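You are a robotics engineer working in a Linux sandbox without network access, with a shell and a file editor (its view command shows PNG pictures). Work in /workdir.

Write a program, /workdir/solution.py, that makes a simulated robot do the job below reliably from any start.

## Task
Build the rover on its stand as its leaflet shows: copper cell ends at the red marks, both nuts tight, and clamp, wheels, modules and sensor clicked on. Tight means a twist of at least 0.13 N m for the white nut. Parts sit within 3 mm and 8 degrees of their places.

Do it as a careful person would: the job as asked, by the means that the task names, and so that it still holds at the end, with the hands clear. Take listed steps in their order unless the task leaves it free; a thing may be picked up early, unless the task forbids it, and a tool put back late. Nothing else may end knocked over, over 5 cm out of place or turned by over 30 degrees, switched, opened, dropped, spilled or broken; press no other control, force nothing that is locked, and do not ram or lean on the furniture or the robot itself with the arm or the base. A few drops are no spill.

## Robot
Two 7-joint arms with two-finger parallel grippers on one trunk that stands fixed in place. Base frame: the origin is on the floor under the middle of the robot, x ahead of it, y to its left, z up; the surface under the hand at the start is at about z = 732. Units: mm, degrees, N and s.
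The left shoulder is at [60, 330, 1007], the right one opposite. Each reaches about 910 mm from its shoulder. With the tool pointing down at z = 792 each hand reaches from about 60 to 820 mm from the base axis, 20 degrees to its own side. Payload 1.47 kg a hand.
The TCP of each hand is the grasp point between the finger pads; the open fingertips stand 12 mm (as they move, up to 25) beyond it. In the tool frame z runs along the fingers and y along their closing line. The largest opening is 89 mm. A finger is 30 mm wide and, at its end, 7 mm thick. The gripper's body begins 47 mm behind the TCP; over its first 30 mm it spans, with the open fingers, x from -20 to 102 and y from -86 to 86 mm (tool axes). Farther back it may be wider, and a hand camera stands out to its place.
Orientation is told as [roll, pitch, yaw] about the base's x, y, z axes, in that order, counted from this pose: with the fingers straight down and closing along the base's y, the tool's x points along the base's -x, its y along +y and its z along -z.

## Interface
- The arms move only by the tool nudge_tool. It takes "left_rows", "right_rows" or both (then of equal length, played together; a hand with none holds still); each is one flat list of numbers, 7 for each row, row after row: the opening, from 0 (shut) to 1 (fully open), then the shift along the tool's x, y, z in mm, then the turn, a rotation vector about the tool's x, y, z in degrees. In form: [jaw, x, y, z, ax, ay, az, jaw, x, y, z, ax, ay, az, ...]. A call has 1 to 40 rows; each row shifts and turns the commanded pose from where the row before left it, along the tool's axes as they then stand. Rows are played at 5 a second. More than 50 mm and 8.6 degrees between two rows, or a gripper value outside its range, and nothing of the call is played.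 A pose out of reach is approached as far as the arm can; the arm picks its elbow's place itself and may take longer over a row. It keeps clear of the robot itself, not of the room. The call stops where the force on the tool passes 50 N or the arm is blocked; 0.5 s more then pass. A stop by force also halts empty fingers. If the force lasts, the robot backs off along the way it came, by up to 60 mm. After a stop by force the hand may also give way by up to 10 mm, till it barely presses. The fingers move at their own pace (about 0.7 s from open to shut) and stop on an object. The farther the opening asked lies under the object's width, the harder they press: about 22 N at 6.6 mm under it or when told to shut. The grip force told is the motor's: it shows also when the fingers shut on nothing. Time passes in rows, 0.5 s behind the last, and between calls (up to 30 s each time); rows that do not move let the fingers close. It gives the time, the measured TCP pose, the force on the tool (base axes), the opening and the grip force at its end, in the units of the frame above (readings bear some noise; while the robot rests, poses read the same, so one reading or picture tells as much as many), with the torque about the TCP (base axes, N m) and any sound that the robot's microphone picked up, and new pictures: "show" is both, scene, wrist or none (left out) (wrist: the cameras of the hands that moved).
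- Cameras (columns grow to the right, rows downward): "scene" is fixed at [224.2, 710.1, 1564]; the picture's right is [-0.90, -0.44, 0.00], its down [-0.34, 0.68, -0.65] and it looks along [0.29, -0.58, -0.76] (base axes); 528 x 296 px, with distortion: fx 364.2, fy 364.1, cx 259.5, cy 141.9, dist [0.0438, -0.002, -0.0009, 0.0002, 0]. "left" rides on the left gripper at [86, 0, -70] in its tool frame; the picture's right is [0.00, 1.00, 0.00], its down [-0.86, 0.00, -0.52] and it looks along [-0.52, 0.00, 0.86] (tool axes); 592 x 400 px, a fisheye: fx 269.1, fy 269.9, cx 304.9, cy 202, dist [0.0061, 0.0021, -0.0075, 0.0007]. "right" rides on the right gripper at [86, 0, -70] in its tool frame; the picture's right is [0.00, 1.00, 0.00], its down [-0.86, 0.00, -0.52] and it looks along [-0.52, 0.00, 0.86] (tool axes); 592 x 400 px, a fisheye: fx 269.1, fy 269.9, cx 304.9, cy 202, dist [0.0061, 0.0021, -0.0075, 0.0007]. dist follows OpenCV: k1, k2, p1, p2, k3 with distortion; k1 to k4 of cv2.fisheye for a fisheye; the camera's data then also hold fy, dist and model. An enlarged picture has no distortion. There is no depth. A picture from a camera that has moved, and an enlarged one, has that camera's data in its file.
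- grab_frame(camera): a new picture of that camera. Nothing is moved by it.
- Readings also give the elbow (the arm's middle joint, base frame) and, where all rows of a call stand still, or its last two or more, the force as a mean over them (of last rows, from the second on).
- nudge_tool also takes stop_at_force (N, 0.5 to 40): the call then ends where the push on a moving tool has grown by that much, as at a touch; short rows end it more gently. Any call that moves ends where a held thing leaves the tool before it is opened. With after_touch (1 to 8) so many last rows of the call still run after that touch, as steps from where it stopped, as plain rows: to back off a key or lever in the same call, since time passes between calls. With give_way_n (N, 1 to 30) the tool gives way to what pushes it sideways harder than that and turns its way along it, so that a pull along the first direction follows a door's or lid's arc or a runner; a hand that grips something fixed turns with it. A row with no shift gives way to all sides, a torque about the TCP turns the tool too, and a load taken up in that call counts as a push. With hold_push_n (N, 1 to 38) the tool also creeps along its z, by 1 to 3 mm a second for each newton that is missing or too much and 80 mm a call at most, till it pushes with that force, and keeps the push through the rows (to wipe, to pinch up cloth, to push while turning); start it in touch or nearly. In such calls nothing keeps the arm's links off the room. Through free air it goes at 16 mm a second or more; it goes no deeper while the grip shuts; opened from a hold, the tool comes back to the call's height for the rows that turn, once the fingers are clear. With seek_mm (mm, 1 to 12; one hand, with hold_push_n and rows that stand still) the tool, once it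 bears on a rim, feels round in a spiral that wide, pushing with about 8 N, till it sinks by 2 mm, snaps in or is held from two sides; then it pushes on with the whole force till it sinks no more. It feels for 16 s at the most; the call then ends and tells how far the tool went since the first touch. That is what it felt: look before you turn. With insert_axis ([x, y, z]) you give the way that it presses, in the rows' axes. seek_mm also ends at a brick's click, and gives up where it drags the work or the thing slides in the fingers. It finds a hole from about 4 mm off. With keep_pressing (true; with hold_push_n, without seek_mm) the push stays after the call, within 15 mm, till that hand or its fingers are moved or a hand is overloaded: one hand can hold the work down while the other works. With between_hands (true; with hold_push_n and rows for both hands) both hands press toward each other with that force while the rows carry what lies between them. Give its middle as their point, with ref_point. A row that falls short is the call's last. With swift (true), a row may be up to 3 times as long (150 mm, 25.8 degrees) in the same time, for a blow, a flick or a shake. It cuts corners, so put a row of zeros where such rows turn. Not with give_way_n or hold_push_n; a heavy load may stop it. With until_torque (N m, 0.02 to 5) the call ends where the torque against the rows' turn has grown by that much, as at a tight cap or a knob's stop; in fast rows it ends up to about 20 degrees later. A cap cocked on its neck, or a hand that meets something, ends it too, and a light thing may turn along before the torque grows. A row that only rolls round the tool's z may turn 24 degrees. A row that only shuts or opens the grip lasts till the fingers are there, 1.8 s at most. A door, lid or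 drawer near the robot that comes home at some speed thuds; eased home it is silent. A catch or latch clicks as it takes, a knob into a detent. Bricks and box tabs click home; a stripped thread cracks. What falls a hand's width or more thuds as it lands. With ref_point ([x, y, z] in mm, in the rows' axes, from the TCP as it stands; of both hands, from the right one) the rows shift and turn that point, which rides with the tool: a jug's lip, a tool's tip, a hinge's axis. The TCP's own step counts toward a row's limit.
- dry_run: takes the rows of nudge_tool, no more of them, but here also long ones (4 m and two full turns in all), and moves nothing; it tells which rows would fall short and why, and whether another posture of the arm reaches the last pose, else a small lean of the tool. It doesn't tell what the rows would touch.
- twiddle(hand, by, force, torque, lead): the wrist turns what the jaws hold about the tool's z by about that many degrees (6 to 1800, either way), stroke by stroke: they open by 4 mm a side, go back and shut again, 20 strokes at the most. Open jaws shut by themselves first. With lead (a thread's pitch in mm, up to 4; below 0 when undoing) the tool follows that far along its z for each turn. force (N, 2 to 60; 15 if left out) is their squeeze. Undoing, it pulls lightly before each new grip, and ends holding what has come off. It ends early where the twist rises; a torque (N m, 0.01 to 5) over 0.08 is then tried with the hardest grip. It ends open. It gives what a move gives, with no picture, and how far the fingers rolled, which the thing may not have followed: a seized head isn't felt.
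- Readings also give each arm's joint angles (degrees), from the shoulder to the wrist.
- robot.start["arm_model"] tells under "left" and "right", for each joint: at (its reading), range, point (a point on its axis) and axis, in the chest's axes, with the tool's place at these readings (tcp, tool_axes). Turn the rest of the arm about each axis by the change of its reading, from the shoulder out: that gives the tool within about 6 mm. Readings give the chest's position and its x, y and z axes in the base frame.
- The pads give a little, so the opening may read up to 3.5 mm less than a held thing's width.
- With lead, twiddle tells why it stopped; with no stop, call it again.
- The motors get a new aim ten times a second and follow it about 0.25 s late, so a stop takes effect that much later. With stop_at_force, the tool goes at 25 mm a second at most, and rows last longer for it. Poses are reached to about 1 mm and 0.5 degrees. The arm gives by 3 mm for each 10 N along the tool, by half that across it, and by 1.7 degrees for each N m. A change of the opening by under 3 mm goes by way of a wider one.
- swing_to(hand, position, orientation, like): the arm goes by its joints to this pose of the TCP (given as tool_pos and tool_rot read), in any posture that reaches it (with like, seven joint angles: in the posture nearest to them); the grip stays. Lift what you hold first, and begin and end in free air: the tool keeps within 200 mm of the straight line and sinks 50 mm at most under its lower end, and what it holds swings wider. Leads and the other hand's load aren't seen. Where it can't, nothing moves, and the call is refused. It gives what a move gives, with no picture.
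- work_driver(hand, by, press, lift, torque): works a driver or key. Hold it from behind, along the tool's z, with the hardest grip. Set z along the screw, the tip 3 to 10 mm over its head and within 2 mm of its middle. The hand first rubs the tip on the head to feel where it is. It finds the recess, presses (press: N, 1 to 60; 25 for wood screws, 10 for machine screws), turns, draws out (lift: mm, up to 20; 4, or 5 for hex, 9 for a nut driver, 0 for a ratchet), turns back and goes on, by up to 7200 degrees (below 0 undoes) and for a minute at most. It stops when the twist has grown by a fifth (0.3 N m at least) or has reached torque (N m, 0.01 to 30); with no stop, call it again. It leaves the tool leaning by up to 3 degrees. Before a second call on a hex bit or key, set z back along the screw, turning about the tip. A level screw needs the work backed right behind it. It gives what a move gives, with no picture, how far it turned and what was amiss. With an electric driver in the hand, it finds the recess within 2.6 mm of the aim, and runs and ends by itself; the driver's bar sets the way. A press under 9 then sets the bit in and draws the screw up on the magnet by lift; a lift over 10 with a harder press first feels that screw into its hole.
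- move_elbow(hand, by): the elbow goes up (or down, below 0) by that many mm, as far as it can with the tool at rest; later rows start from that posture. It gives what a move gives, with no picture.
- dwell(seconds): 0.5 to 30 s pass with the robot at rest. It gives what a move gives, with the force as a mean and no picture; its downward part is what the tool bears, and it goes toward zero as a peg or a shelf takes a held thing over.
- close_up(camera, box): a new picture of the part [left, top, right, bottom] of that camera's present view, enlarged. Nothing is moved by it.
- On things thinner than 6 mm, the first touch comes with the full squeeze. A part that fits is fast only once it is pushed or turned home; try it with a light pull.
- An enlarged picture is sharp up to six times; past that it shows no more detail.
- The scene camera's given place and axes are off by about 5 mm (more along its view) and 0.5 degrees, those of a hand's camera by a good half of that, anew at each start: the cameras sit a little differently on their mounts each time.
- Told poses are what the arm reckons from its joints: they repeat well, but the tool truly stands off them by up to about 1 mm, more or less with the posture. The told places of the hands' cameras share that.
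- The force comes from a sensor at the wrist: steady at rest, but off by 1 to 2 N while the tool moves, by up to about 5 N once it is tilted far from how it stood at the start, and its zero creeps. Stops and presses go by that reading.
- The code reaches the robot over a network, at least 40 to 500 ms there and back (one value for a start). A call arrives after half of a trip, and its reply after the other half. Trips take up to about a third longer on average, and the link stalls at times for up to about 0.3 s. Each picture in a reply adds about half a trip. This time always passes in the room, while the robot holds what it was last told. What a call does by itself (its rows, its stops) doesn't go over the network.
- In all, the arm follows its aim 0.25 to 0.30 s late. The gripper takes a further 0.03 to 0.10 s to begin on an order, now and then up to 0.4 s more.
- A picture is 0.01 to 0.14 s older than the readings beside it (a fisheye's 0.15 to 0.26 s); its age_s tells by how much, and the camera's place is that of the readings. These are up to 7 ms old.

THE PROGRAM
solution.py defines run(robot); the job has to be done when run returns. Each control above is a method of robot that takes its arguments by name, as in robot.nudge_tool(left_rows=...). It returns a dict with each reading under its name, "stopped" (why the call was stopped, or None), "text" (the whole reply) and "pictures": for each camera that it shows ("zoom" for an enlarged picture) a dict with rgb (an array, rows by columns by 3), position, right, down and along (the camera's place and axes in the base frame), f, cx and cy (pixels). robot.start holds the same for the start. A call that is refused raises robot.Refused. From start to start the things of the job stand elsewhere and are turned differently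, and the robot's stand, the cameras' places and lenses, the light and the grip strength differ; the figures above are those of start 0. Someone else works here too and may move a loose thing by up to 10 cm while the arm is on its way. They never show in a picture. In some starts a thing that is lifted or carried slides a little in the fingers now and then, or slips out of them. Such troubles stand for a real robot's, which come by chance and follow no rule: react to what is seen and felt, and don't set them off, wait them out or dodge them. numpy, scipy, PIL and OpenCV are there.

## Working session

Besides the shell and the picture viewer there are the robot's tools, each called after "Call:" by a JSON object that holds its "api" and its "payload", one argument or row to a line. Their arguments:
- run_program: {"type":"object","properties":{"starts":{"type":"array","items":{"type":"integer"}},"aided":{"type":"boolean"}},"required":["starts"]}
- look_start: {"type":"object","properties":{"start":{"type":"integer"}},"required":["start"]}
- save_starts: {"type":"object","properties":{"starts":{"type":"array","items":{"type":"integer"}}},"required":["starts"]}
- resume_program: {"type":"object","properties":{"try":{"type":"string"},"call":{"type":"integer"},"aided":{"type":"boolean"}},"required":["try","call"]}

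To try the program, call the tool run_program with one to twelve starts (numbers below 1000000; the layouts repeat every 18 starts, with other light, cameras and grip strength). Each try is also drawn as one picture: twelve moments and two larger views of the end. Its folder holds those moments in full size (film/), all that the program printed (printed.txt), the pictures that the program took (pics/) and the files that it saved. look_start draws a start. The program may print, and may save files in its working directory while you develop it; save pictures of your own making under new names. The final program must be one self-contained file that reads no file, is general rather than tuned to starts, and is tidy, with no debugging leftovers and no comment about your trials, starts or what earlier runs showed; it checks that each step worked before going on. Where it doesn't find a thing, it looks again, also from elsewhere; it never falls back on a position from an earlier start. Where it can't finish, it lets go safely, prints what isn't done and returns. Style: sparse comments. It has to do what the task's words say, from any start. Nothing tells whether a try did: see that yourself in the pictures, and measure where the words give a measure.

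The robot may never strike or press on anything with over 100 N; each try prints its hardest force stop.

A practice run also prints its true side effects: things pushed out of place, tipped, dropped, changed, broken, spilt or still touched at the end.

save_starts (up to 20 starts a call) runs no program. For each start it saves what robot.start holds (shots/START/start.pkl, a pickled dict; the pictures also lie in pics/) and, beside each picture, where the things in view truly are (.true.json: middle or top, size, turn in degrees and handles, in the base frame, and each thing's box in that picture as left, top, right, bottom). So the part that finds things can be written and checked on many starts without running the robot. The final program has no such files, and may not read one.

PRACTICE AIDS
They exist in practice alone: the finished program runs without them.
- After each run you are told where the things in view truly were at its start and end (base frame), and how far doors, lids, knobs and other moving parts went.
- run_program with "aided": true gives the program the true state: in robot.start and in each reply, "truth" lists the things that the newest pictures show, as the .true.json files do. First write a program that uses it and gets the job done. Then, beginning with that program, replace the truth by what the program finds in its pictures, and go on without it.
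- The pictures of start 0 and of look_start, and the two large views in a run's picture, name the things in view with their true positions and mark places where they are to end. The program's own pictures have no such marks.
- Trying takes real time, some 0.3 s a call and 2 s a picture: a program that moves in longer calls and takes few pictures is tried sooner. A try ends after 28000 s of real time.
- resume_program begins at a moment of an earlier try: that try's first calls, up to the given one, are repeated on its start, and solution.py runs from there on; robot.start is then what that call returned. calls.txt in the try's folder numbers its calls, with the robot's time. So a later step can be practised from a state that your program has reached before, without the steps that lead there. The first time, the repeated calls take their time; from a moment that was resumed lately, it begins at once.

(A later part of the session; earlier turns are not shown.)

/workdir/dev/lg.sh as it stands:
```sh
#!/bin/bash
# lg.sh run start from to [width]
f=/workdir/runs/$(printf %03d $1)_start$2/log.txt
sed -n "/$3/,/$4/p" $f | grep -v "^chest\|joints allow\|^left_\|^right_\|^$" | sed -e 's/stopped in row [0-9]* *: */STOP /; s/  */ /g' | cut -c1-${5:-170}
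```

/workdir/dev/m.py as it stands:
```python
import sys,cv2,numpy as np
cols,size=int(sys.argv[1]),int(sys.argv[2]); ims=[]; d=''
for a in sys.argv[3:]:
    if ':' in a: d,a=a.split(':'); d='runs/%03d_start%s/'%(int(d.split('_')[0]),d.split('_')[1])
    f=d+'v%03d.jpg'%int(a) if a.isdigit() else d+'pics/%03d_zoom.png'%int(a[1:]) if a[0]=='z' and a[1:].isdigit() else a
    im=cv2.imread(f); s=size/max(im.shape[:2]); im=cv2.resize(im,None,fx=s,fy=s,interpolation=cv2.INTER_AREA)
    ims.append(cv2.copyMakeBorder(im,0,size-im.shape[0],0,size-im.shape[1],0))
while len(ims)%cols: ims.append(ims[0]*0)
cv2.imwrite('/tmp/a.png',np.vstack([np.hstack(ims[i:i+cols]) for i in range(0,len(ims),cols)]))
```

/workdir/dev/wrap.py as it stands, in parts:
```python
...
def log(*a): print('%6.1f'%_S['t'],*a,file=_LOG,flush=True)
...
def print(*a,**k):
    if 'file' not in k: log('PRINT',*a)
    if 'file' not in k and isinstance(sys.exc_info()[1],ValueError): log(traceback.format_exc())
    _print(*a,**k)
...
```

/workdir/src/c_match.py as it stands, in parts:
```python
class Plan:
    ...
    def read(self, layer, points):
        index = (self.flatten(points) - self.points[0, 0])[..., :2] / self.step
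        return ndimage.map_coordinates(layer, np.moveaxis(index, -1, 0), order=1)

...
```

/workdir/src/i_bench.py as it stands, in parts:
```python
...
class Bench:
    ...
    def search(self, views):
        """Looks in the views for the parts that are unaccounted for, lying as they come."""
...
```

```bash
cd /workdir && head -22 runs/018_start40/log.txt | cut -c1-250; echo ...; dev/lg.sh 18 40 "===== deck" "===== controller" 230
```

```text
   0.0 ===== survey #0 cpu 1 rss 103
   2.9    #3 swing hand=left [ 379.7  420.1 1050. ] F [ 0.2 -0.6  0.2] gap 88.8 | 
   5.7    #4 swing hand=right [ 379.8 -419.9 1050.6] F [ 0.  -0.2 -0.1] gap 88.8 | 
  35.1    #20 nudge stop_=3 [491.5  28.3 782.5] F [0.4 0.1 0.6] gap 0.0 | stopped in row 10 :   asked
  36.7    #21 nudge hold_=4 [491.6  28.5 782.5] F [-0.9 -1.2  4.3] gap 0.0 | 
  39.0 PRINT survey: the right camera did not make out the chassis
  43.5    #28 swing hand=left [ 380.3  419.8 1050.3] F [-0.2  0.   0.4] gap 88.8 | 
  45.5    #29 swing hand=right [ 380.  -420.3 1050.4] F [0.  0.  0.3] gap 0.0 | 
  76.3    #45 nudge stop_=3 [502.5  26.8 782.7] F [-0.1  0.1  0.2] gap 0.0 | stopped in row 12 :   asked
  77.9    #46 nudge hold_=4 [502.7  26.9 782.6] F [-1.6 -1.5  4. ] gap 0.0 | 
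  79.2 bearings right mount [0.8  0.07 5.78 0.15 0.11 0.03] chassis [501.27  49.67 758.04] [  0.07  -0.03 -89.81] [1.04 1.   0.91]
 124.0    #72 nudge stop_=3 [502.2  24.7 782.7] F [-0.4  0.1  0.5] gap 0.0 | stopped in row 9 :   asked
 125.6    #73 nudge hold_=4 [502.4  24.6 782.6] F [-1.8  1.6  4.5] gap 0.0 | 
 126.8 bearings left mount [-1.07  1.74  1.3   0.07 -0.19 -0.06] chassis [501.54  51.08 758.87] [ -0.02  -0.09 -89.9 ] [1.06 1.   0.88]
 139.8 search [('deck', 622, 53, 746), ('wheel', 526, 273, 741), ('wheel', 402, 275, 741), ('motor', 584, 181, 749), ('motor', 608, 265, 749), ('holder', 420, 103, 740), ('cell', 344, 59, 743), ('cell', 428, -223, 743), ('cell', 402, -13, 743), ('cel
 139.8 ===== left motor #82 cpu 22 rss 368
 152.7 inspect motor [610.64 263.29 749.31] up [0. 0. 1.] moved [3.6 4.1] [0.73, 0.69] v001
 152.7 PICK #84 motor left cost 6.4 w 64 open 77 lean 55 ('to', -20, array([608., 243., 743.]))
 158.8 confirm [ 0.34 -0.46  0.    0.01  0.05 -0.13] [0.75, 0.58, 0.69] v002
 162.8    #88 nudge stop_=5 [601.9 267.7 758.4] F [0.  0.  0.1] gap 76.8 | 
 165.7   picked gap 64.0 force 25.8
 170.9 held [ 0.49  0.02 -0.83 -0.33 -0.23  0.1 ] [0.78, 0.79] v003
...
 688.9 ===== deck #356 cpu 89 rss 368
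 695.7 #359 swing hand=left [ 380.4 420. 1050.3] F [-0.5 -0.5 -0.1] gap 88.8 | 
 700.2 inspect deck [ 581.39 -148.38 737.29] up [ 0. -0. 1.] moved [0.4 0.2] [0.83, 0.83] v083
 700.2 PICK #362 deck right cost 0.0 w 14 open 27 lean 0 
 703.9 confirm [-0.03 0.31 -0.03 0.04 -0. -0.01] [0.83, 0.79, 0.83] v084
 707.5 #366 nudge stop_=5 [ 583.5 -145.7 761.4] F [-0.2 0.3 -0.1] gap 27.2 | 
 710.4 picked gap 15.6 force 27.8
 715.2 held [-0.34 0.46 0.48 -0.23 0. 0.15] [0.64, 0.58] v085
 715.2 base [-0.4 -0.07 -0.01 -0. 0. 0.07] play [ 0.3 0.1 -0.62] [0.74] v086
 717.8 lined [-0.07 0.25 0.36 -0.11 -0.17 0.01] 2 goal [500.88 8.58 824.44]
 721.0 #373 nudge stop_=5 [501.7 9.6 811.3] F [-0.3 0.5 0.9] gap 15.6 | 
 722.7 #374 nudge hold_=8 [502.1 9.9 811.3] F [-2.1 -1.1 7.3] gap 15.6 | 
 722.7 PUSHED [-0.45 0.85 -0.06 -0.17 0.01 -0.01]
 727.1 base [-0.17 0.03 -0.02 0. -0. -0.01] play [ 0.13 0.13 -0.64] [0.73] v087
 727.1 SEATED deck [-0.22 0.93 0.07 0.11 -0. -0.05] [0.78] v088
 727.1 ===== rear nut #378 cpu 90 rss 368
 730.5 inspect nut [ 485.39 -129.76 739.08] up [ 0. -0. 1.] moved [1.2 0. ] [0.71, 0.7] v089
 730.5 PICK #380 nut right cost 0.2 w 21 open 34 lean 0 
 733.3 confirm [-0. 0.26 -0.01 -0. 0. -0. ] [0.88, 0.78, 0.87] v090
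 736.8 #384 nudge stop_=5 [ 486.6 -128.9 765.9] F [-0.3 0.4 0.1] gap 33.5 | 
 739.7 picked gap 20.8 force 24.7
 743.5 held [-0.02 -0.38 0.72 -0.62 0.63 -0. ] [0.8, 0.8] v091
 743.5 base [-0.17 0.17 0.07 0. -0. -0. ] play [-0.04 0.3 -0.64] [0.68] v092
 745.1 lined [ 0.19 0.27 -0.21 -0.04 0.01 0.15] 1 goal [501.34 77.12 828.68]
 747.6 #390 nudge stop_=5 [501.1 77.8 822.7] F [-0.6 0.4 0.4] gap 20.8 | STOP asked
 747.6 PUSHED [ 0.37 -0.59 4.21 0.31 0.04 -0.05]
 765.8 #391 twidd hand=right by=360 force=15 torqu=0.2 lead=0.8 [501.4 78.8 822. ] F [0.1 0.5 0.5] gap 31.6 | fingers rolled: 360.0 / strokes: 3
 766.9 #392 nudge stop_=5 [501.7 76.7 821.3] F [-0.1 0.7 0.3] gap 31.6 | 
 793.8 #393 twidd hand=right by=360 force=15 torqu=0.2 lead=0.8 [501.4 77. 820.2] F [0.1 0.5 0.3] gap 31.6 | fingers rolled: 360.0 / strokes: 3
 794.8 #394 nudge stop_=5 [502.2 77.5 821.2] F [0.1 0.5 0.4] gap 31.6 | 
 820.7 #395 twidd hand=right by=360 force=15 torqu=0.2 lead=0.8 [500.6 77.3 820.8] F [0.2 0.3 0.4] gap 31.6 | fingers rolled: 360.0 / strokes: 3
 821.8 #396 nudge stop_=5 [501.7 77.7 820.9] F [0.2 0.5 0.4] gap 31.6 | 
 848.6 #397 twidd hand=right by=360 force=15 torqu=0.2 lead=0.8 [501.1 77.9 819.8] F [0.3 0.3 0.1] gap 31.6 | fingers rolled: 360.0 / strokes: 3
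 849.6 #398 nudge stop_=5 [502.3 77.9 821. ] F [0.2 0.3 0.1] gap 31.6 | 
 875.6 #399 twidd hand=right by=360 force=15 torqu=0.2 lead=0.8 [499.7 78. 819.9] F [0.2 0.4 0.2] gap 31.6 | fingers rolled: 360.0 / strokes: 3
 876.9 #400 nudge stop_=5 [501.8 78.4 821.1] F [0.2 0.4 0.2] gap 31.6 | 
 903.1 #401 twidd hand=right by=360 force=15 torqu=0.2 lead=0.8 [500.3 77.7 820.1] F [0.2 0.3 0.6] gap 31.6 | fingers rolled: 360.0 / strokes: 3
 904.3 #402 nudge stop_=5 [501.4 78. 821.2] F [0.1 0.4 0.4] gap 31.6 | 
 916.9 #403 twidd hand=right by=360 force=15 torqu=0.2 lead=0.8 [501.3 78. 821.3] F [0.4 0.2 0.3] gap 31.6 | fingers rolled: 17.0 / strokes: 2 / stopped: the twist at the wrist rose to the torque asked for
 919.6 base [ 0.72 -0.51 -0.03 -0. 0. 0.61] play [ 0.68 -0.22 -0.03] [0.78] v093
 919.6 SEATED rear nut [ 0.23 -0.15 0.51 -0.36 0.25 -0. ] [0.88] v094
 919.6 ===== front nut #406 cpu 92 rss 368
 924.3 inspect nut [ 414.67 -131.35 739.06] up [ 0. -0. 1.] moved [1.3 0. ] [0.88, 0.88] v095
 924.3 PICK #408 nut right cost 0.6 w 21 open 34 lean 0 
 927.5 confirm [ 0.39 0.31 -0.02 -0.01 -0. -0. ] [0.71, 0.71, 0.71] v096
 931.0 #412 nudge stop_=5 [ 415.4 -130.7 766.5] F [0.2 0.2 0.3] gap 33.5 | 
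 934.1 picked gap 20.8 force 24.7
 937.2 held [ 0.47 -0.21 0.36 -0.18 -0.75 0. ] [0.88, 0.88] v097
 937.2 base [ 0.5 -0.12 0.02 -0. 0. 0.19] play [ 1.17 -0.34 0.15] [0.79] v098
 938.7 lined [-0.26 0.03 0.73 0.14 -0.21 0.14] 1 goal [501.82 -27.33 829.55]
 941.1 #418 nudge stop_=5 [502.1 -25.8 824. ] F [0.2 0.8 0.9] gap 20.8 | STOP asked
 941.1 PUSHED [-0.67 -0.04 4.67 -0.21 -0.24 -0.04]
 967.6 #419 twidd hand=right by=360 force=15 torqu=0.2 lead=0.8 [501.6 -25.5 823.6] F [0.3 0.4 0.6] gap 31.6 | fingers rolled: 360.0 / strokes: 4
 968.8 #420 nudge stop_=5 [502.1 -26.8 820. ] F [0.2 0.3 0.5] gap 31.6 | 
 995.6 #421 twidd hand=right by=360 force=15 torqu=0.2 lead=0.8 [500.2 -25. 819.3] F [0.2 0.4 0.4] gap 31.6 | fingers rolled: 360.0 / strokes: 4
 996.9 #422 nudge stop_=5 [502.6 -26.5 821.4] F [0.3 0.3 0.6] gap 31.6 | 
1024.1 #423 twidd hand=right by=360 force=15 torqu=0.2 lead=0.8 [501. -25. 820.6] F [0.2 0.2 0.4] gap 31.6 | fingers rolled: 360.0 / strokes: 4
1025.2 #424 nudge stop_=5 [501.6 -27.1 820.8] F [0.2 0.1 0.4] gap 31.6 | 
1052.9 #425 twidd hand=right by=360 force=15 torqu=0.2 lead=0.8 [501.2 -25.2 821. ] F [0.2 0.2 0.6] gap 31.6 | fingers rolled: 360.0 / strokes: 4
1053.9 #426 nudge stop_=5 [501.8 -26.9 820.7] F [0. 0.3 0.6] gap 31.6 | 
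1081.9 #427 twidd hand=right by=360 force=15 torqu=0.2 lead=0.8 [502.1 -24.7 820.6] F [0.1 0.3 0.4] gap 31.6 | fingers rolled: 360.0 / strokes: 4
1083.1 #428 nudge stop_=5 [501.4 -26.4 821.5] F [0.2 0.3 0.3] gap 31.6 | 
1111.7 #429 twidd hand=right by=360 force=15 torqu=0.2 lead=0.8 [502. -25. 821.3] F [-0.1 0.2 0.5] gap 31.6 | fingers rolled: 360.0 / strokes: 4
1112.7 #430 nudge stop_=5 [501.2 -26.3 821.2] F [0.1 0.3 0.4] gap 31.6 | 
1115.1 #431 twidd hand=right by=360 force=15 torqu=0.2 lead=0.8 [501.2 -26.3 824.2] F [-0.3 0. 0.8] gap 0.0 | fingers rolled: 0.0 / strokes: 0 / stopped: the jaws are shut, and hold nothing
1116.4 #432 nudge stop_=5 [501.6 -26.2 824.2] F [-0.1 0.1 0.7] gap 0.0 | STOP asked
1118.5 #433 twidd hand=right by=360 force=15 torqu=0.2 lead=0.8 [501.7 -26.1 824.2] F [-0.2 0.1 0.4] gap 0.0 | fingers rolled: 0.0 / strokes: 0 / stopped: the jaws are shut, and hold nothing
1119.8 #434 nudge stop_=5 [501.9 -26. 823.9] F [-0.4 -0.1 0.9] gap 0.0 | STOP asked
1121.9 #435 twidd hand=right by=360 force=15 torqu=0.2 lead=0.8 [502. -25.9 823.9] F [0. 0.2 0.5] gap 0.0 | fingers rolled: 0.0 / strokes: 0 / stopped: the jaws are shut, and hold nothing
1123.2 #436 nudge stop_=5 [502. -26. 823.9] F [-0.4 0. 0.9] gap 0.0 | STOP asked
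1125.3 #437 twidd hand=right by=360 force=15 torqu=0.2 lead=0.8 [502.1 -25.9 823.9] F [-0.2 0.2 0.4] gap 0.0 | fingers rolled: 0.0 / strokes: 0 / stopped: the jaws are shut, and hold nothing
1126.6 #438 nudge stop_=5 [502.1 -26. 823.9] F [-0.4 0. 0.7] gap 0.0 | STOP asked
1128.7 #439 twidd hand=right by=360 force=15 torqu=0.2 lead=0.8 [502.2 -25.9 823.9] F [-0.2 0.1 0.5] gap 0.0 | fingers rolled: 0.0 / strokes: 0 / stopped: the jaws are shut, and hold nothing
1130.0 #440 nudge stop_=5 [502.1 -25.9 823.9] F [-0.3 -0.2 1. ] gap 0.0 | STOP asked
1132.1 #441 twidd hand=right by=360 force=15 torqu=0.2 lead=0.8 [502.2 -25.8 823.9] F [-0.1 0. 0.5] gap 0.0 | fingers rolled: 0.0 / strokes: 0 / stopped: the jaws are shut, and hold nothing
1133.3 #442 nudge stop_=5 [502.2 -25.9 823.9] F [-0.2 0.1 0.5] gap 0.0 | STOP asked
1136.2 PRINT front nut: the front nut did not come tight
1141.7 inspect nut [501.58 -25.66 792.88] up [-0.01 -0. 1. ] moved [4.1 0.9] [0.9, 0.9] v099
1141.7 PICK #448 nut right cost 0.0 w 21 open 34 lean 1 
1145.3 confirm [ 0.3 -0.19 -0.32 -0.05 -0.39 -0. ] [0.9, 0.9, 0.88] v100
1148.8 #452 nudge stop_=5 [501.8 -24.8 818.8] F [-0.3 0. 0.4] gap 34.4 | 
1151.7 picked gap 20.4 force 25.2
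1153.2 held [-1.96 -0.11 0.09 0.08 4.66 0. ] [0.96, 0.96] v101
1153.2 base [0. 0. 0. 0. 0. 0.] play [ 1.17 -0.34 0.15] [0.32] v102
1154.5 lined [ 0.13 0.26 -0.2 0.48 0.32 -0.03] 1 goal [501.22 -29.43 828.81]
1156.9 #458 nudge stop_=5 [501.6 -28.7 822.7] F [ 0.1 -0.1 0.5] gap 20.4 | STOP asked
1156.9 PUSHED [0.37 0.07 4.2 0.22 0.02 0.04]
1177.7 #459 twidd hand=right by=360 force=15 torqu=0.2 lead=0.8 [498.3 -32.5 823.9] F [0.2 0.4 0.6] gap 0.0 | fingers rolled: 133.0 / strokes: 2 / stopped: the grip shut on nothing
1178.9 #460 nudge stop_=5 [499.4 -31.7 823.9] F [0.1 0.1 0.6] gap 0.0 | STOP asked
1181.0 #461 twidd hand=right by=360 force=15 torqu=0.2 lead=0.8 [498.3 -32. 823.6] F [0.3 0. 0.9] gap 0.0 | fingers rolled: 0.0 / strokes: 0 / stopped: the jaws are shut, and hold nothing
1182.1 #462 nudge stop_=5 [499.1 -31. 824. ] F [0.3 0.2 0.6] gap 0.0 | STOP asked
1184.2 #463 twidd hand=right by=360 force=15 torqu=0.2 lead=0.8 [499.2 -31. 824. ] F [0.3 0.2 1. ] gap 0.0 | fingers rolled: 0.0 / strokes: 0 / stopped: the jaws are shut, and hold nothing
1185.7 #464 nudge stop_=5 [499.6 -29.8 823.5] F [-1.3 0.2 2.8] gap 0.0 | STOP asked
1187.9 #465 twidd hand=right by=360 force=15 torqu=0.2 lead=0.8 [498.7 -30.2 823.9] F [0.1 0.2 0.7] gap 0.0 | fingers rolled: 0.0 / strokes: 0 / stopped: the jaws are shut, and hold nothing
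1188.9 #466 nudge stop_=5 [499.7 -29.3 824. ] F [0.5 0.2 0.4] gap 0.0 | STOP asked
1191.0 #467 twidd hand=right by=360 force=15 torqu=0.2 lead=0.8 [499.2 -29.5 824. ] F [0.1 0.1 0.5] gap 0.0 | fingers rolled: 0.0 / strokes: 0 / stopped: the jaws are shut, and hold nothing
1192.3 #468 nudge stop_=5 [500.2 -29.2 824. ] F [-0.1 0. 1. ] gap 0.0 | STOP asked
1194.4 #469 twidd hand=right by=360 force=15 torqu=0.2 lead=0.8 [499.1 -29.5 823.7] F [0.2 0. 0.7] gap 0.0 | fingers rolled: 0.0 / strokes: 0 / stopped: the jaws are shut, and hold nothing
1195.6 #470 nudge stop_=5 [500.2 -28.8 823.8] F [0.4 0.2 0.7] gap 0.0 | STOP asked
1197.7 #471 twidd hand=right by=360 force=15 torqu=0.2 lead=0.8 [500.1 -28.8 823.8] F [0.3 0.3 0.7] gap 0.0 | fingers rolled: 0.0 / strokes: 0 / stopped: the jaws are shut, and hold nothing
1198.9 #472 nudge stop_=5 [500.1 -28.8 823.8] F [0.4 0.2 0.8] gap 0.0 | STOP asked
1201.0 #473 twidd hand=right by=360 force=15 torqu=0.2 lead=0.8 [500.2 -28.8 823.8] F [0.4 0.4 0.5] gap 0.0 | fingers rolled: 0.0 / strokes: 0 / stopped: the jaws are shut, and hold nothing
1202.2 #474 nudge stop_=5 [500.5 -28.5 823.8] F [0.4 0.5 0.7] gap 0.0 | STOP asked
1204.3 #475 twidd hand=right by=360 force=15 torqu=0.2 lead=0.8 [500.1 -28.7 823.8] F [1.4 0.4 2.2] gap 0.0 | fingers rolled: 0.0 / strokes: 0 / stopped: the jaws are shut, and hold nothing
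1205.5 #476 nudge stop_=5 [499.9 -28.7 823.8] F [0.6 0.1 1.1] gap 0.0 | STOP asked
1207.6 #477 twidd hand=right by=360 force=15 torqu=0.2 lead=0.8 [500.1 -28.7 823.8] F [0.3 0. 0.6] gap 0.0 | fingers rolled: 0.0 / strokes: 0 / stopped: the jaws are shut, and hold nothing
1208.8 #478 nudge stop_=5 [500.3 -28.5 823.8] F [0.6 0.2 0.7] gap 0.0 | STOP asked
1211.0 #479 twidd hand=right by=360 force=15 torqu=0.2 lead=0.8 [500.3 -28.6 823.8] F [0.3 0.1 0.7] gap 0.0 | fingers rolled: 0.0 / strokes: 0 / stopped: the jaws are shut, and hold nothing
1212.2 #480 nudge stop_=5 [500.6 -28.3 823.8] F [0.7 0.4 0.6] gap 0.0 | STOP asked
1214.3 #481 twidd hand=right by=360 force=15 torqu=0.2 lead=0.8 [500.6 -28.4 823.8] F [0.3 0. 0.5] gap 0.0 | fingers rolled: 0.0 / strokes: 0 / stopped: the jaws are shut, and hold nothing
1215.5 #482 nudge stop_=5 [501.4 -27.6 824. ] F [0.3 0.2 0.4] gap 0.0 | STOP asked
1218.6 PRINT front nut: the front nut did not come tight
1224.0 inspect nut [501.6 -26.22 792.61] up [-0. 0. 1.] moved [4. 0.1] [0.9, 0.91] v103
1224.0 PICK #488 nut right cost 0.0 w 21 open 34 lean 0 
1227.3 confirm [ 0.07 -0.12 -0.13 -0.29 -0.05 0. ] [0.91, 0.9, 0.9] v104
1230.8 #492 nudge stop_=5 [502.1 -24.7 819.8] F [0.4 0. 0.4] gap 33.5 | 
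1233.9 picked gap 20.8 force 26.0
1235.5 held [-2.13 -0.11 -0.14 0.05 4.55 0. ] [0.96, 0.96] v105
1235.5 base [0. 0. 0. 0. 0. 0.] play [ 1.17 -0.34 0.15] [0.42] v106
1236.8 lined [-0.44 0.23 -0.64 0.37 0.39 0.37] 1 goal [501.21 -29.19 829.9 ]
1239.2 #498 nudge stop_=5 [501.8 -27.6 824.2] F [0.2 0.3 0.6] gap 20.4 | STOP asked
1239.2 PUSHED [-0.57 0.34 4.84 0.39 -0.07 -0.18]
1250.4 #499 twidd hand=right by=360 force=15 torqu=0.2 lead=0.8 [502.3 -27.1 824.6] F [0.5 0.2 0.3] gap 32.0 | fingers rolled: 1.0 / strokes: 2 / stopped: the twist at the wrist rose to the torque asked for
1253.0 base [0. 0. 0. 0. 0. 0.] play [ 1.17 -0.34 0.15] [0.24] v107
1253.0 NOT SEATED front nut [ 1.07 0.96 5.87 -0.14 -0.23 -0. ] [0.85] v108
1267.2 IDENTIFY True nut [502.29 -29.35 796.65] up [0.03 0. 1. ] top 792.0 q 0.82 17s truth None v111
1267.2 PRINT front nut: the front nut sits askew
1294.1 inspect nut [501.93 -29.62 797.11] up [0.04 0.01 1. ] moved [0.6 0.3] [0.91, 0.91] v112
1294.1 PICK #512 nut right cost 0.1 w 21 open 34 lean 2 
1297.4 confirm [ 0.09 -0.16 -0.49 0.16 0.18 0. ] [0.91, 0.79, 0.82] v113
1300.9 #516 nudge stop_=5 [500.9 -27.5 824.1] F [0.3 0.3 0.7] gap 33.5 | 
1303.8 picked gap 20.4 force 24.7
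1305.6 #519 nudge [502.1 -26.6 860.8] F [0.6 0. 0.3] gap 10.8 | STOP the held thing left the tool
1305.6 REACH [ -0.41 -0.97 -26.26 -1.4 1.57 94.83] [501.31 -28.3 833.8 ] [ 33.6 18.5 1.4 111.8 -2.3 48.4 40.9] (array([[ 34.37, 21.54, -0.01, 111.98, -0.01, 46.41, -55.95]]), array([0.])) [178.1, -249.9, 1268.0]
stopped in row 6 (right hand): the held thing left the tool; the commanded pose is now the measured one
1305.6 PRINT front nut: the nut slipped out of the fingers
1310.3 FIND nut v114 near [503.37 -27.5 833.31]
1322.2 IDENTIFY True nut [507.14 -31.69 797.83] up [-0.01 -0.03 1. ] top 792.0 q 0.86 17s truth None v117
1347.4 inspect nut [506.69 -31.6 797.91] up [-0.01 -0.04 1. ] moved [0.4 0.2] [0.9, 0.9] v118
1347.4 PICK #531 nut right cost 0.1 w 21 open 34 lean 2 
1349.8 confirm [-0.4 0.11 -0.61 -0.62 0.38 -0. ] [0.9, 0.9, 0.81] v119
1353.4 #535 nudge stop_=5 [506.7 -29.4 824.5] F [0.2 0. 0.6] gap 34.0 | 
1356.3 picked gap 20.4 force 24.4
1357.9 held [ 1.67 -0.04 0.09 0.18 -4.46 -0. ] [0.86, 0.89] v120
1357.9 base [0. 0. 0. 0. 0. 0.] play [ 1.17 -0.34 0.15] [0.29] v121
1360.3 lined [-0.1 -0.12 0.27 -0.22 -0.25 -0.17] 2 goal [501.37 -28.82 829.5 ]
1362.2 #542 nudge stop_=5 [501.7 -28.2 826.8] F [ 0. 0.1 -1.3] gap 20.4 | STOP asked
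1379.6 #543 nudge hold_=9 seek_=3 [501.8 -28.6 822.6] F [-0.5 -5.8 9.1] gap 20.4 | the right tool went since the first touch: [-1.3, 0.4, -1.1]
1379.6 PUSHED [0.79 0.28 3.23 0.35 0.13 2.42]
1391.0 #544 twidd hand=right by=360 force=15 torqu=0.2 lead=0.8 [502. -28.8 822.5] F [0.4 0.3 0.6] gap 32.0 | fingers rolled: 8.0 / strokes: 2 / stopped: the twist at the wrist rose to the torque asked for
1393.7 base [0. 0. 0. 0. 0. 0.] play [ 1.17 -0.34 0.15] [0.44] v122
1393.7 NOT SEATED front nut [ 0.77 0.26 2.98 -0. -0.07 0. ] [0.79] v123
1405.6 IDENTIFY True nut [501.77 -29.59 796.3 ] up [ 0.03 -0.02 1. ] top 792.0 q 0.76 16s truth None v126
1405.6 PRINT front nut: the front nut sits askew
1431.6 inspect nut [501.65 -29.72 796.92] up [ 0.02 -0.03 1. ] moved [0.7 0.9] [0.88, 0.88] v127
1431.6 PICK #557 nut right cost 0.1 w 21 open 34 lean 2 
1434.0 confirm [ 0.16 -0. 0.06 0.19 -0.18 -0. ] [0.88, 0.9, 0.87] v128
1437.6 #561 nudge stop_=5 [501.6 -27.5 824.7] F [0.3 0. 0.3] gap 33.5 | 
1440.9 picked gap 20.8 force 25.2
1443.6 held [ 1.7 -0.08 -0.75 0.23 -4.71 -0. ] [0.89, 0.89] v129
1443.6 base [0. 0. 0. 0. 0. 0.] play [ 1.17 -0.34 0.15] [0.35] v130
1447.1 lined [-0.52 -0.34 0.31 -0.16 0.01 -0.04] 3 goal [501.4 -28.68 830.53]
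1448.9 #570 nudge stop_=5 [502.1 -28.2 827.5] F [ 0.7 -0.4 -1.8] gap 20.4 | STOP asked
1466.2 #571 nudge hold_=9 seek_=3 [501.1 -27.8 824.1] F [ 0.3 -1.5 5.7] gap 20.4 | the right tool went since the first touch: [-1.8, 0.9, -2.0]
1466.2 PUSHED [ 0.06 -0.68 3.79 0.59 0.49 3.89]
1477.6 #572 twidd hand=right by=360 force=15 torqu=0.2 lead=0.8 [501.2 -28.3 824.3] F [0.6 0.1 0. ] gap 32.0 | fingers rolled: 7.0 / strokes: 2 / stopped: the twist at the wrist rose to the torque asked for
1480.2 base [0. 0. 0. 0. 0. 0.] play [ 1.17 -0.34 0.15] [0.38] v131
1480.2 SEATED front nut [ 0.83 -0.09 2.23 0.79 0.32 0. ] [0.76] v132
1480.2 ===== driver #575 cpu 151 rss 368
1486.3 inspect driver [599.06 -78.4 742.19] up [ 0. -0. 1.] moved [2.3 8.7] [0.83, 0.82] v133
1486.3 PICK #577 driver right cost 0.0 w 36 open 49 lean 0 
1489.7 confirm [ 0.3 -0.21 0.02 0.03 -0. -0.08] [0.89, 0.79, 0.89] v134
1493.2 #581 nudge stop_=5 [599.3 -76.9 760.1] F [0.5 0.3 0.2] gap 48.4 | 
1496.3 picked gap 36.0 force 26.2
1503.2 held [-0.42 -0.14 0.06 -0.15 1.43 0.29] [0.79, 0.79] v135
1503.2 base [-0.85 1.3 0.03 0. -0. -0.4 ] play [ 1.17 -0.34 0.15] [0.46] v136
1505.7 lined [ 0.22 -0. 0.06 0.1 0.08 0.25] 2 goal [502.56 41.85 823.24]
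1507.3 #588 nudge stop_=5 [502.9 42.1 821.9] F [ 0.5 -0.5 0.4] gap 36.0 | STOP asked
1509.7 #589 nudge hold_=9 seek_=3 [503.7 43.1 817.2] F [1.1 0.9 1.2] gap 36.0 | the right tool went since the first touch: [-0.1, 0.4, -4.2] / heard: snap / STOP it sank and bears again, or is held from two sides
1509.7 PUSHED [-0.59 1.18 2.84 1.48 -0.62 -0.1 ]
1512.9 ===== controller #591 cpu 152 rss 368
```

```bash
cd /workdir && grep -l "nothing" runs/01[3-8]*/log.txt; python3 - <<'EOF'
import glob,re,numpy as np
for f in sorted(glob.glob('runs/01[5-8]*/log.txt')):
    L=open(f).read().split('\n'); out=[]; goal=None
    for i,l in enumerate(L):
        if ' lined ' in l:
            goal=float(re.findall(r'[-\d.]+',l.split('goal')[1])[2])
        if 'twidd' in l and ('torque asked' in l or 'nothing' in l):
            zs=[]
            for k in (i-5,i-3,i-1):
                m=re.search(r'nudge stop_=5 \[([^\]]+)\]',L[k])
                if m: zs.append(float(m.group(1).split()[2]))
            out.append((zs,'X' if 'nothing' in l else 'ok',re.search(r'rolled: (\S+)',l).group(1)))
            if 'nothing' in l: break
    feel=[(float(re.search(r'hold_=4 \[([^\]]+)\]',l).group(1).split()[2])) for l in L if 'hold_=4 ' in l]
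    print(f[5:16],feel,out)
EOF
```

```text
runs/016_start20/log.txt
runs/018_start40/log.txt
015_start13 [783.1, 782.2] [([819.9, 819.8, 820.5], 'ok', '11.0'), ([821.0, 820.4, 820.4], 'ok', '10.0')]
015_start3/ [782.1, 782.0] [([819.3, 819.5, 819.5], 'ok', '21.0'), ([820.3, 819.9, 820.1], 'ok', '27.0')]
015_start8/ [782.3, 782.0] [([819.4, 820.3, 820.0], 'ok', '27.0'), ([819.8, 820.0, 819.4], 'ok', '37.0')]
016_start18 [782.8, 782.3] [([821.0, 820.3, 820.2], 'ok', '10.0'), ([820.3, 820.1, 820.9], 'ok', '17.0')]
016_start19 [782.5, 781.5] [([820.8, 820.7, 821.2], 'ok', '20.0'), ([820.5, 821.1, 820.6], 'ok', '10.0')]
016_start20 [783.0, 782.4] [([821.7, 821.7, 821.4], 'ok', '10.0'), ([821.7, 820.7, 822.0], 'X', '0.0')]
016_start22 [782.3, 782.8] []
016_start23 [782.4, 782.4] [([820.7, 820.4, 820.4], 'ok', '37.0'), ([820.6, 821.0, 821.0], 'ok', '37.0')]
016_start24 [781.6, 782.0] [([820.1, 820.0, 820.1], 'ok', '27.0'), ([820.0, 820.3, 819.6], 'ok', '36.0')]
016_start25 [782.3, 782.7] []
016_start27 [782.0, 782.6] [([820.0, 820.5, 820.3], 'ok', '1.0'), ([821.2, 820.7, 820.7], 'ok', '26.0')]
016_start28 [782.5, 782.5] [([820.8, 820.8, 821.1], 'ok', '11.0'), ([820.1, 820.6, 820.4], 'ok', '26.0')]
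017_start11 [783.2, 782.2] [([820.3, 819.6, 820.3], 'ok', '27.0')]
017_start12 [782.3, 782.1] [([820.6, 820.7, 821.1], 'ok', '11.0')]
017_start4/ [782.4, 782.7] [([820.5, 820.9, 820.7], 'ok', '10.0')]
018_start40 [782.5, 782.6, 782.6] [([821.0, 821.1, 821.2], 'ok', '17.0'), ([820.7, 821.5, 821.2], 'X', '0.0')]
018_start43 [782.1, 782.2] [([820.3, 820.8, 820.6], 'ok', '27.0'), ([820.0, 821.2, 820.3], 'ok', '37.0')]
018_start47 [782.0, 782.1] [([819.5, 819.4, 819.2], 'ok', '27.0'), ([819.9, 821.1, 820.3], 'ok', '27.0')]
018_start48 [782.2, 782.2] [([819.8, 819.6, 820.2], 'ok', '10.0'), ([820.2, 821.0, 819.6], 'ok', '10.0')]
018_start50 [781.9, 783.0] [([819.6, 819.5, 820.0], 'ok', '27.0'), ([820.0, 819.5, 819.3], 'ok', '28.0')]
018_start51 [782.4, 782.3] []
018_start52 [782.2, 782.2] [([820.3, 820.8, 820.6], 'ok', '11.0'), ([820.4, 820.5, 820.8], 'ok', '22.0')]
018_start53 [782.2, 781.4] [([820.2, 819.7, 820.7], 'ok', '36.0'), ([820.3, 820.1, 820.0], 'ok', '20.0')]
```

```bash
cd /workdir && grep -n -v "^right_\|^chest\|^left" runs/018_start51/log.txt | sed -n 9,36p | cut -c1-260; echo; dev/lg.sh 18 53 "===== driver" "===== controller" 200; grep -n -B4 -A3 "has shifted" runs/018_start47/log.txt | cut -c1-200; grep -n -B7 -A8 "PRINT left motor\|PRINT holder" runs/018_start48/log.txt | cut -c1-200
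```

```text
9:  99.3 bearings left mount [0.24 0.35 0.15 0.07 0.1  0.04] chassis [652.5   51.8  758.68] [ -0.13   0.05 -89.82] [1.04 1.   0.9 ]
10: 113.5 search [('deck', 774, -10, 746), ('wheel', 518, 286, 741), ('wheel', 562, 200, 741), ('motor', 782, 180, 749), ('motor', 704, 264, 749), ('holder', 546, 114, 740), ('cell', 610, -162, 743), ('cell', 462, -6, 743), ('cell', 514, -16, 743), ('cell', 48
11: 113.5 ===== left motor #57 cpu 18 rss 338
12: 125.3 inspect motor [705.67 262.   749.21] up [-0.  0.  1.] moved [2.2 7. ] [0.59, 0.59] v001
13: 125.3 PICK #59 motor left cost 5.9 w 64 open 77 lean -10 ('to', 65, array([632., 256., 743.]))
14: 129.4 confirm [ 0.04  0.14 -0.25  0.41  0.04 -0.12] [0.53, 0.57, 0.51] v002
15: 133.9    #63 nudge stop_=5 [711.  256.3 757. ] F [0.  0.2 0.2] gap 76.8 | 
16: 137.1   picked gap 64.1 force 25.7
17: 141.0 held [ 0.45 -0.19 -0.73  0.13  0.38 -0.04] [0.59, 0.6] v003
18: 144.9    #69 nudge stop_=3 [632.9 277.8 757.6] F [0.  0.1 0.2] gap 64.1 | 
19: 156.1 inspect motor [633.3  274.8  743.51] up [-0.01 -1.    0.02] moved [3.4 1.4] [0.58, 0.54] v004
20: 156.1 PICK #73 motor left cost 0.0 w 18 open 31 lean -1 
21: 160.2 confirm [ 0.13 -0.42 -0.04 -2.4  -0.46 -0.17] [0.67, 0.59, 0.65] v005
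22: 164.4    #77 nudge stop_=5 [635.2 268.4 765.3] F [0.1 0.1 0.4] gap 30.7 | 
23: 167.6   picked gap 18.0 force 27.4
24: 172.1 held [ 0.29 -0.09 -0.59 -0.17 -0.67  0.22] [0.57, 0.58] v006
25: 172.1 base [ 0.18 -0.02 -0.03  0.   -0.    0.05] play [ 0.18 -0.02  0.05] [0.63] v007
26: 173.8 lined [-0.46  0.11 -0.03  0.12  0.09 -0.09] 1 goal [685.46 100.16 801.45]
27: 176.4    #83 nudge stop_=5 [685.6  99.9 791.9] F [ 0.2 -0.1  1.6] gap 18.0 | 
28: 178.2    #84 nudge hold_=8 [685.8  99.7 791.5] F [-2.7  1.   8.2] gap 18.0 | 
29: 178.2 PUSHED [ 0.4   0.58 -0.57 -0.01  0.08  0.09]
30: 182.9 base [-0.21 -0.41 -0.04  0.   -0.    0.02] play [-0.04 -0.43  0.07] [0.66] v008
31: 182.9 SEATED left motor [ 0.33  0.32  0.15  0.33 -0.04 -0.14] [0.66] v009
32: 182.9 ===== right motor #88 cpu 25 rss 338
33: 192.6 inspect motor [780.36 177.24 749.16] up [-0. -0.  1.] moved [3.3 0.3] [0.59, 0.59] v010
34: 192.6 PICK #90 motor left cost 6.4 w 64 open 77 lean -20 ('to', 55, array([653., 256., 743.]))
35: 198.2 REACH [  3.14 -15.02 -18.48  -5.66  -4.69 102.67] [770.9  176.65 803.61] [ 5.7 74.6  4.9 23.5  8.9 82.8 85.1] (array([[  15.93,   49.18,   -3.79,   78.57,   -4.61,   33.13, -160.62]]), array([1.37])) er_gap: 88.7
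42: 198.2 PRINT right motor: the left hand did not arrive (None)

1090.7 ===== driver #373 cpu 53 rss 338
1095.2 inspect driver [ 430.57 -215.99 741.99] up [-0. 0. 1.] moved [1.2 1. ] [0.84, 0.84] v089
1095.2 PICK #375 driver right cost 2.2 w 36 open 43 lean 0 
1098.2 confirm [-0.13 0.1 0.01 0.01 0. -0.04] [0.86, 0.84, 0.86] v090
1101.8 #379 nudge stop_=5 [ 430.3 -217.2 775.4] F [0.1 0.7 0.7] gap 43.8 | STOP asked
1101.8 PRINT driver: the fingers met something beside the driver
1111.0 inspect driver [ 430.84 -216.24 741.99] up [0. 0. 1.] moved [0.4 0. ] [0.85, 0.85] v091
1111.0 PICK #383 driver right cost 2.2 w 36 open 43 lean 0 
1114.8 confirm [ 0.04 0.28 0.02 -0.01 0.03 0.01] [0.89, 0.85, 0.89] v092
1118.4 #387 nudge stop_=5 [ 430.5 -216.9 775.5] F [-0.1 0.4 0.3] gap 43.0 | STOP asked
1118.4 PRINT driver: the fingers met something beside the driver
1128.1 #392 swing hand=right [ 380.3 -420.1 1049.4] F [0.6 0.5 0. ] gap 88.9 | 
1133.3 inspect driver [ 431.15 -216.62 741.93] up [0. 0. 1.] moved [0.4 0.5] [0.83, 0.83] v093
1133.3 PICK #394 driver left cost 2.5 w 36 open 43 lean 0 
1137.1 confirm [ 0.35 0.19 -0.01 0.03 0.02 -0.05] [0.87, 0.77, 0.87] v094
1140.7 #398 nudge stop_=5 [ 430.4 -215.8 774.9] F [-0.1 -0.3 0.2] gap 43.0 | STOP asked
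1140.7 PRINT driver: the fingers met something beside the driver
1149.1 inspect driver [ 430.85 -216.51 741.89] up [-0. 0. 1.] moved [0.3 0. ] [0.85, 0.86] v095
1149.1 PICK #402 driver left cost 2.9 w 36 open 43 lean 0 
1161.9 confirm [0.07 0.61 0.02 0.03 0.04 0.09] [0.87, 0.77, 0.87] v096
1165.5 #408 nudge stop_=5 [ 431.2 -216.2 774.6] F [ 0.3 -0.3 0.7] gap 43.0 | STOP asked
1165.5 PRINT driver: the fingers met something beside the driver
1174.7 inspect driver [ 431.02 -216.75 741.9 ] up [0. 0. 1.] moved [0.5 0.1] [0.84, 0.84] v097
1174.7 PICK #412 driver left cost 4.0 w 36 open 43 lean 0 
1178.4 confirm [0.3 0.07 0. 0.03 0.03 0.02] [0.89, 0.81, 0.88] v098
1182.8 #416 nudge stop_=5 [ 429.9 -215.9 759.6] F [ 0.1 -0.3 0.3] gap 42.7 | 
1186.0 picked gap 36.0 force 25.3
1192.7 held [-0.42 0.34 0.23 0.63 1.04 -0.45] [0.7, 0.71] v099
1192.7 base [-0.16 0.04 0.05 -0. 0. -0.24] play [ 0.25 -0.22 0.53] [0.66] v100
1195.8 lined [-0.17 -0.45 -0.3 -0.24 0.21 0.14] 2 goal [501.8 -57.82 823.36]
1198.6 #423 nudge stop_=5 [501.3 -56.2 814.3] F [-1.1 1.9 2.8] gap 36.0 | heard: snap
1198.6 PUSHED [-0.87 -0.21 0.8 0.01 -0.26 -0.24]
1202.1 ===== controller #425 cpu 58 rss 338
238- 935.5 ===== front nut #372 cpu 59 rss 338
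239- 939.1 inspect nut [626.19 -34.33 739.76] up [-0. -0.  1.] moved [1.4 0. ] [0.88, 0.88] v092
240- 939.1 PICK #374 nut left cost 1.5 w 21 open 34 lean 0 
241- 944.9 confirm [0. 0. 0. 0. 0. 0.] [0.88, 0.88, 0.0] v093
242: 944.9 PRINT front nut: the nut has shifted
243- 954.2 inspect nut [626.2  -34.28 739.76] up [-0. -0.  1.] moved [0. 0.] [0.88, 0.88] v094
244- 954.2 PICK #380 nut left cost 1.5 w 21 open 34 lean 0 
245- 957.5 confirm [-0.14 -0.16  0.01  0.02  0.02  0.  ] [0.89, 0.86, 0.89] v095
18- 129.3    #69 nudge stop_=3 [622.  263.1 759. ] F [ 0.9 -0.1 -0.5] gap 64.0 | 
19- 136.5 inspect motor [621.18 267.92 743.11] up [-0.   -1.   -0.02] moved [2.8 1.2] [0.73, 0.7] v004
20- 136.5 PICK #73 motor left cost 0.0 w 18 open 31 lean 0 
21- 140.1 confirm [-0.18  0.05 -0.61  1.72 -0.11  0.83] [0.76, 0.63, 0.74] v005
22- 143.7    #77 nudge stop_=5 [618.3 275.7 765.2] F [ 0.   0.1 -0.2] gap 30.8 | 
23- 146.8   picked gap 18.0 force 27.3
24- 150.9 held [-1.75  0.1  -8.96  0.25  3.48  0.07] [0.28, 0.69] v006
25: 150.9 PRINT left motor: the motor has slid in the fingers
26- 161.5    #87 nudge stop_=3 [601.  259.8 775.7] F [-0.1  0.4  0.9] gap 18.0 | stopped in row 5 :   asked
27- 176.9 IDENTIFY True motor [600.37 251.78 743.46] up [-0.   -1.    0.01] top 744.7 q 0.60 20s truth None v009
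28- 200.6 inspect motor [600.53 252.1  743.12] up [-0. -1.  0.] moved [0.4 0.3] [0.62, 0.6] v010
29- 200.6 PICK #97 motor left cost 1.0 w 64 open 77 lean 0 
30- 203.6 confirm [-0.14  0.    0.2  -0.03 -0.02 -0.08] [0.67, 0.63, 0.66] v011
31- 207.1    #101 nudge stop_=5 [604.2 257.8 760.8] F [-0.1  0.4  0.2] gap 76.8 | 
32- 209.9   picked gap 64.0 force 25.6
33- 215.0 held [-0.12  0.33 -0.04  0.57  0.04 -0.05] [0.61, 0.61] v012
--
133- 583.0   picked gap 58.0 force 24.6
134- 586.8    #278 nudge  [507.  12. 832.] F [-0.8  0.3 -0.4] gap 48.0 | stopped in row 16 : the held thing left the tool
135- 586.8 REACH [ -6.4   12.12 -35.35   0.18   0.08   5.85] [499.75  23.7  796.3 ] [-10.9  44.   59.4 101.8 -43.4  60.6 -20.5] (array([[ 38.73,  30.39,   0.04, 105.12,   0.1 ,  44.66, -52.24]]), arra
136-right joints allow a turn about the tool's z of: [220.0, -160.0]
137-chest position: [-0.0, 0.4, 1007.1]
138-chest axes: [[1.0, 0.0001, -0.0001], [-0.0001, 1.0, -0.0002], [0.0001, 0.0002, 1.0]]
139-stopped in row 16 (right hand): the held thing left the tool; the commanded pose is now the measured one
140: 586.8 PRINT holder: the holder slipped out of the fingers
141- 592.9 FIND holder v057 near [506.15  11.94 811.24]
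142- 604.5 IDENTIFY True holder [503.12  15.96 777.74] up [-0.28 -0.08  0.96] top 785.7 q 0.63 19s truth None v060
143- 628.2 inspect holder [503.09  15.83 777.7 ] up [-0.29 -0.08  0.95] moved [0.2 0.6] [0.18, 0.78] v061
144- 628.2 PICK #290 holder right cost 0.9 w 58 open 71 lean -17 
145- 631.4 confirm [ 0.04  0.02 -0.14  0.1  -0.   -0.01] [0.78, 0.72, 0.73] v062
146- 635.1    #294 nudge stop_=5 [503.1  22.6 797. ] F [-0.6 -0.3 -0.1] gap 70.8 | 
147- 637.9   picked gap 58.0 force 25.9
148- 644.2 held [-0.3  -0.06  0.13 -0.41 -0.19 -0.01] [0.55, 0.55] v063
```

```bash
cd /workdir && grep " search " runs/018_start53/log.txt | tr ')' '\n' | grep "sensor\|driver"; grep "inspect sensor" runs/018_start53/log.txt; grep -n -i "nothing" -B3 -A12 runs/016_start20/log.txt | cut -c1-190 | head -24; python3 dev/m.py 4 400 18_53:90 96 18_47:93 95
```

```text
, ('driver', 429, -216, 742
, ('sensor', 489, -212, 746
1245.8 inspect sensor [ 489.21 -213.51  745.83] up [-0. -0.  1.] moved [ 1.6 23.7] [0.74, 0.74] v105
259-1142.1    #394 nudge stop_=5 [ 551.4 -126.2  820.7] F [-0.5 -0.1 -0.6] gap 31.7 | 
260-1170.3    #395 twidd hand=right by=360 force=15 torqu=0.2 lead=0.8 [ 551.7 -124.8  819.8] F [-0.7 -0.2 -0.2] gap 31.7 | fingers rolled: 360.0 / strokes: 4
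261-1171.7    #396 nudge stop_=5 [ 552.6 -126.1  822. ] F [-0.7  0.  -0.4] gap 31.7 | 
262:1174.4    #397 twidd hand=right by=360 force=15 torqu=0.2 lead=0.8 [ 552.7 -126.   824.4] F [-0.9 -0.2  0.1] gap 0.0 | fingers rolled: 0.0 / strokes: 0 / stopped: the jaws are shut, and 
263-1175.9    #398 nudge stop_=5 [ 552.6 -125.8  824.3] F [-0.3 -0.3  0.1] gap 0.0 | stopped in row 3 :   asked
264:1178.3    #399 twidd hand=right by=360 force=15 torqu=0.2 lead=0.8 [ 552.7 -125.9  824.3] F [-0.7 -0.2 -0.1] gap 0.0 | fingers rolled: 0.0 / strokes: 0 / stopped: the jaws are shut, and 
265-1179.8    #400 nudge stop_=5 [ 552.7 -125.9  824.2] F [-0.8  0.3  4. ] gap 0.0 | 
266:1182.2    #401 twidd hand=right by=360 force=15 torqu=0.2 lead=0.8 [ 552.3 -125.9  824.3] F [-0.3 -0.1  0.4] gap 0.0 | fingers rolled: 0.0 / strokes: 0 / stopped: the jaws are shut, and 
267-1183.7    #402 nudge stop_=5 [ 552.2 -126.1  824.3] F [-0.7 -0.3  0.3] gap 0.0 | stopped in row 3 :   asked
268:1186.1    #403 twidd hand=right by=360 force=15 torqu=0.2 lead=0.8 [ 552.3 -126.   824.3] F [-0.6  0.   0. ] gap 0.0 | fingers rolled: 0.0 / strokes: 0 / stopped: the jaws are shut, and 
269-1187.7    #404 nudge stop_=5 [ 552.3 -126.   824.3] F [-0.6 -0.1  0. ] gap 0.0 | stopped in row 3 :   asked
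270:1190.1    #405 twidd hand=right by=360 force=15 torqu=0.2 lead=0.8 [ 552.4 -126.   824.3] F [-0.6 -0.1  0. ] gap 0.0 | fingers rolled: 0.0 / strokes: 0 / stopped: the jaws are shut, and 
271-1191.6    #406 nudge stop_=5 [ 552.4 -126.   824.3] F [-0.9  0.   0.1] gap 0.0 | stopped in row 3 :   asked
272:1194.0    #407 twidd hand=right by=360 force=15 torqu=0.2 lead=0.8 [ 552.5 -126.   824.3] F [-0.6  0.   0. ] gap 0.0 | fingers rolled: 0.0 / strokes: 0 / stopped: the jaws are shut, and 
273-1195.5    #408 nudge stop_=5 [ 552.6 -126.   824.3] F [-0.7 -0.2  0.2] gap 0.0 | stopped in row 3 :   asked
274-1198.8 base [ 0.07 -0.11  0.01 -0.   -0.   -0.01] play [0.24 0.07 0.11] [0.84] v101
275-1198.8 SEATED front nut [-0.36  0.64  1.02 -0.78  0.15 -0.  ] [0.7] v102
276-1198.8 ===== driver #411 cpu 53 rss 339
277-1204.9 inspect driver [ 575.25 -222.34  742.83] up [-0.  0.  1.] moved [0.9 6.4] [0.82, 0.82] v103
278-1204.9 PICK #413 driver right cost 0.0 w 36 open 49 lean 0 
279-1207.9 confirm [ 0.19  0.05  0.02  0.   -0.   -0.03] [0.84, 0.81, 0.83] v104
280-1212.4    #417 nudge stop_=5 [ 574.8 -221.4  760.7] F [-0.6 -0.1 -0.2] gap 48.6 | 
281-1215.6   picked gap 35.8 force 25.6
282-1222.9 held [-0.33  0.01  0.16  0.05  0.47 -0.1 ] [0.64, 0.64] v105
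```

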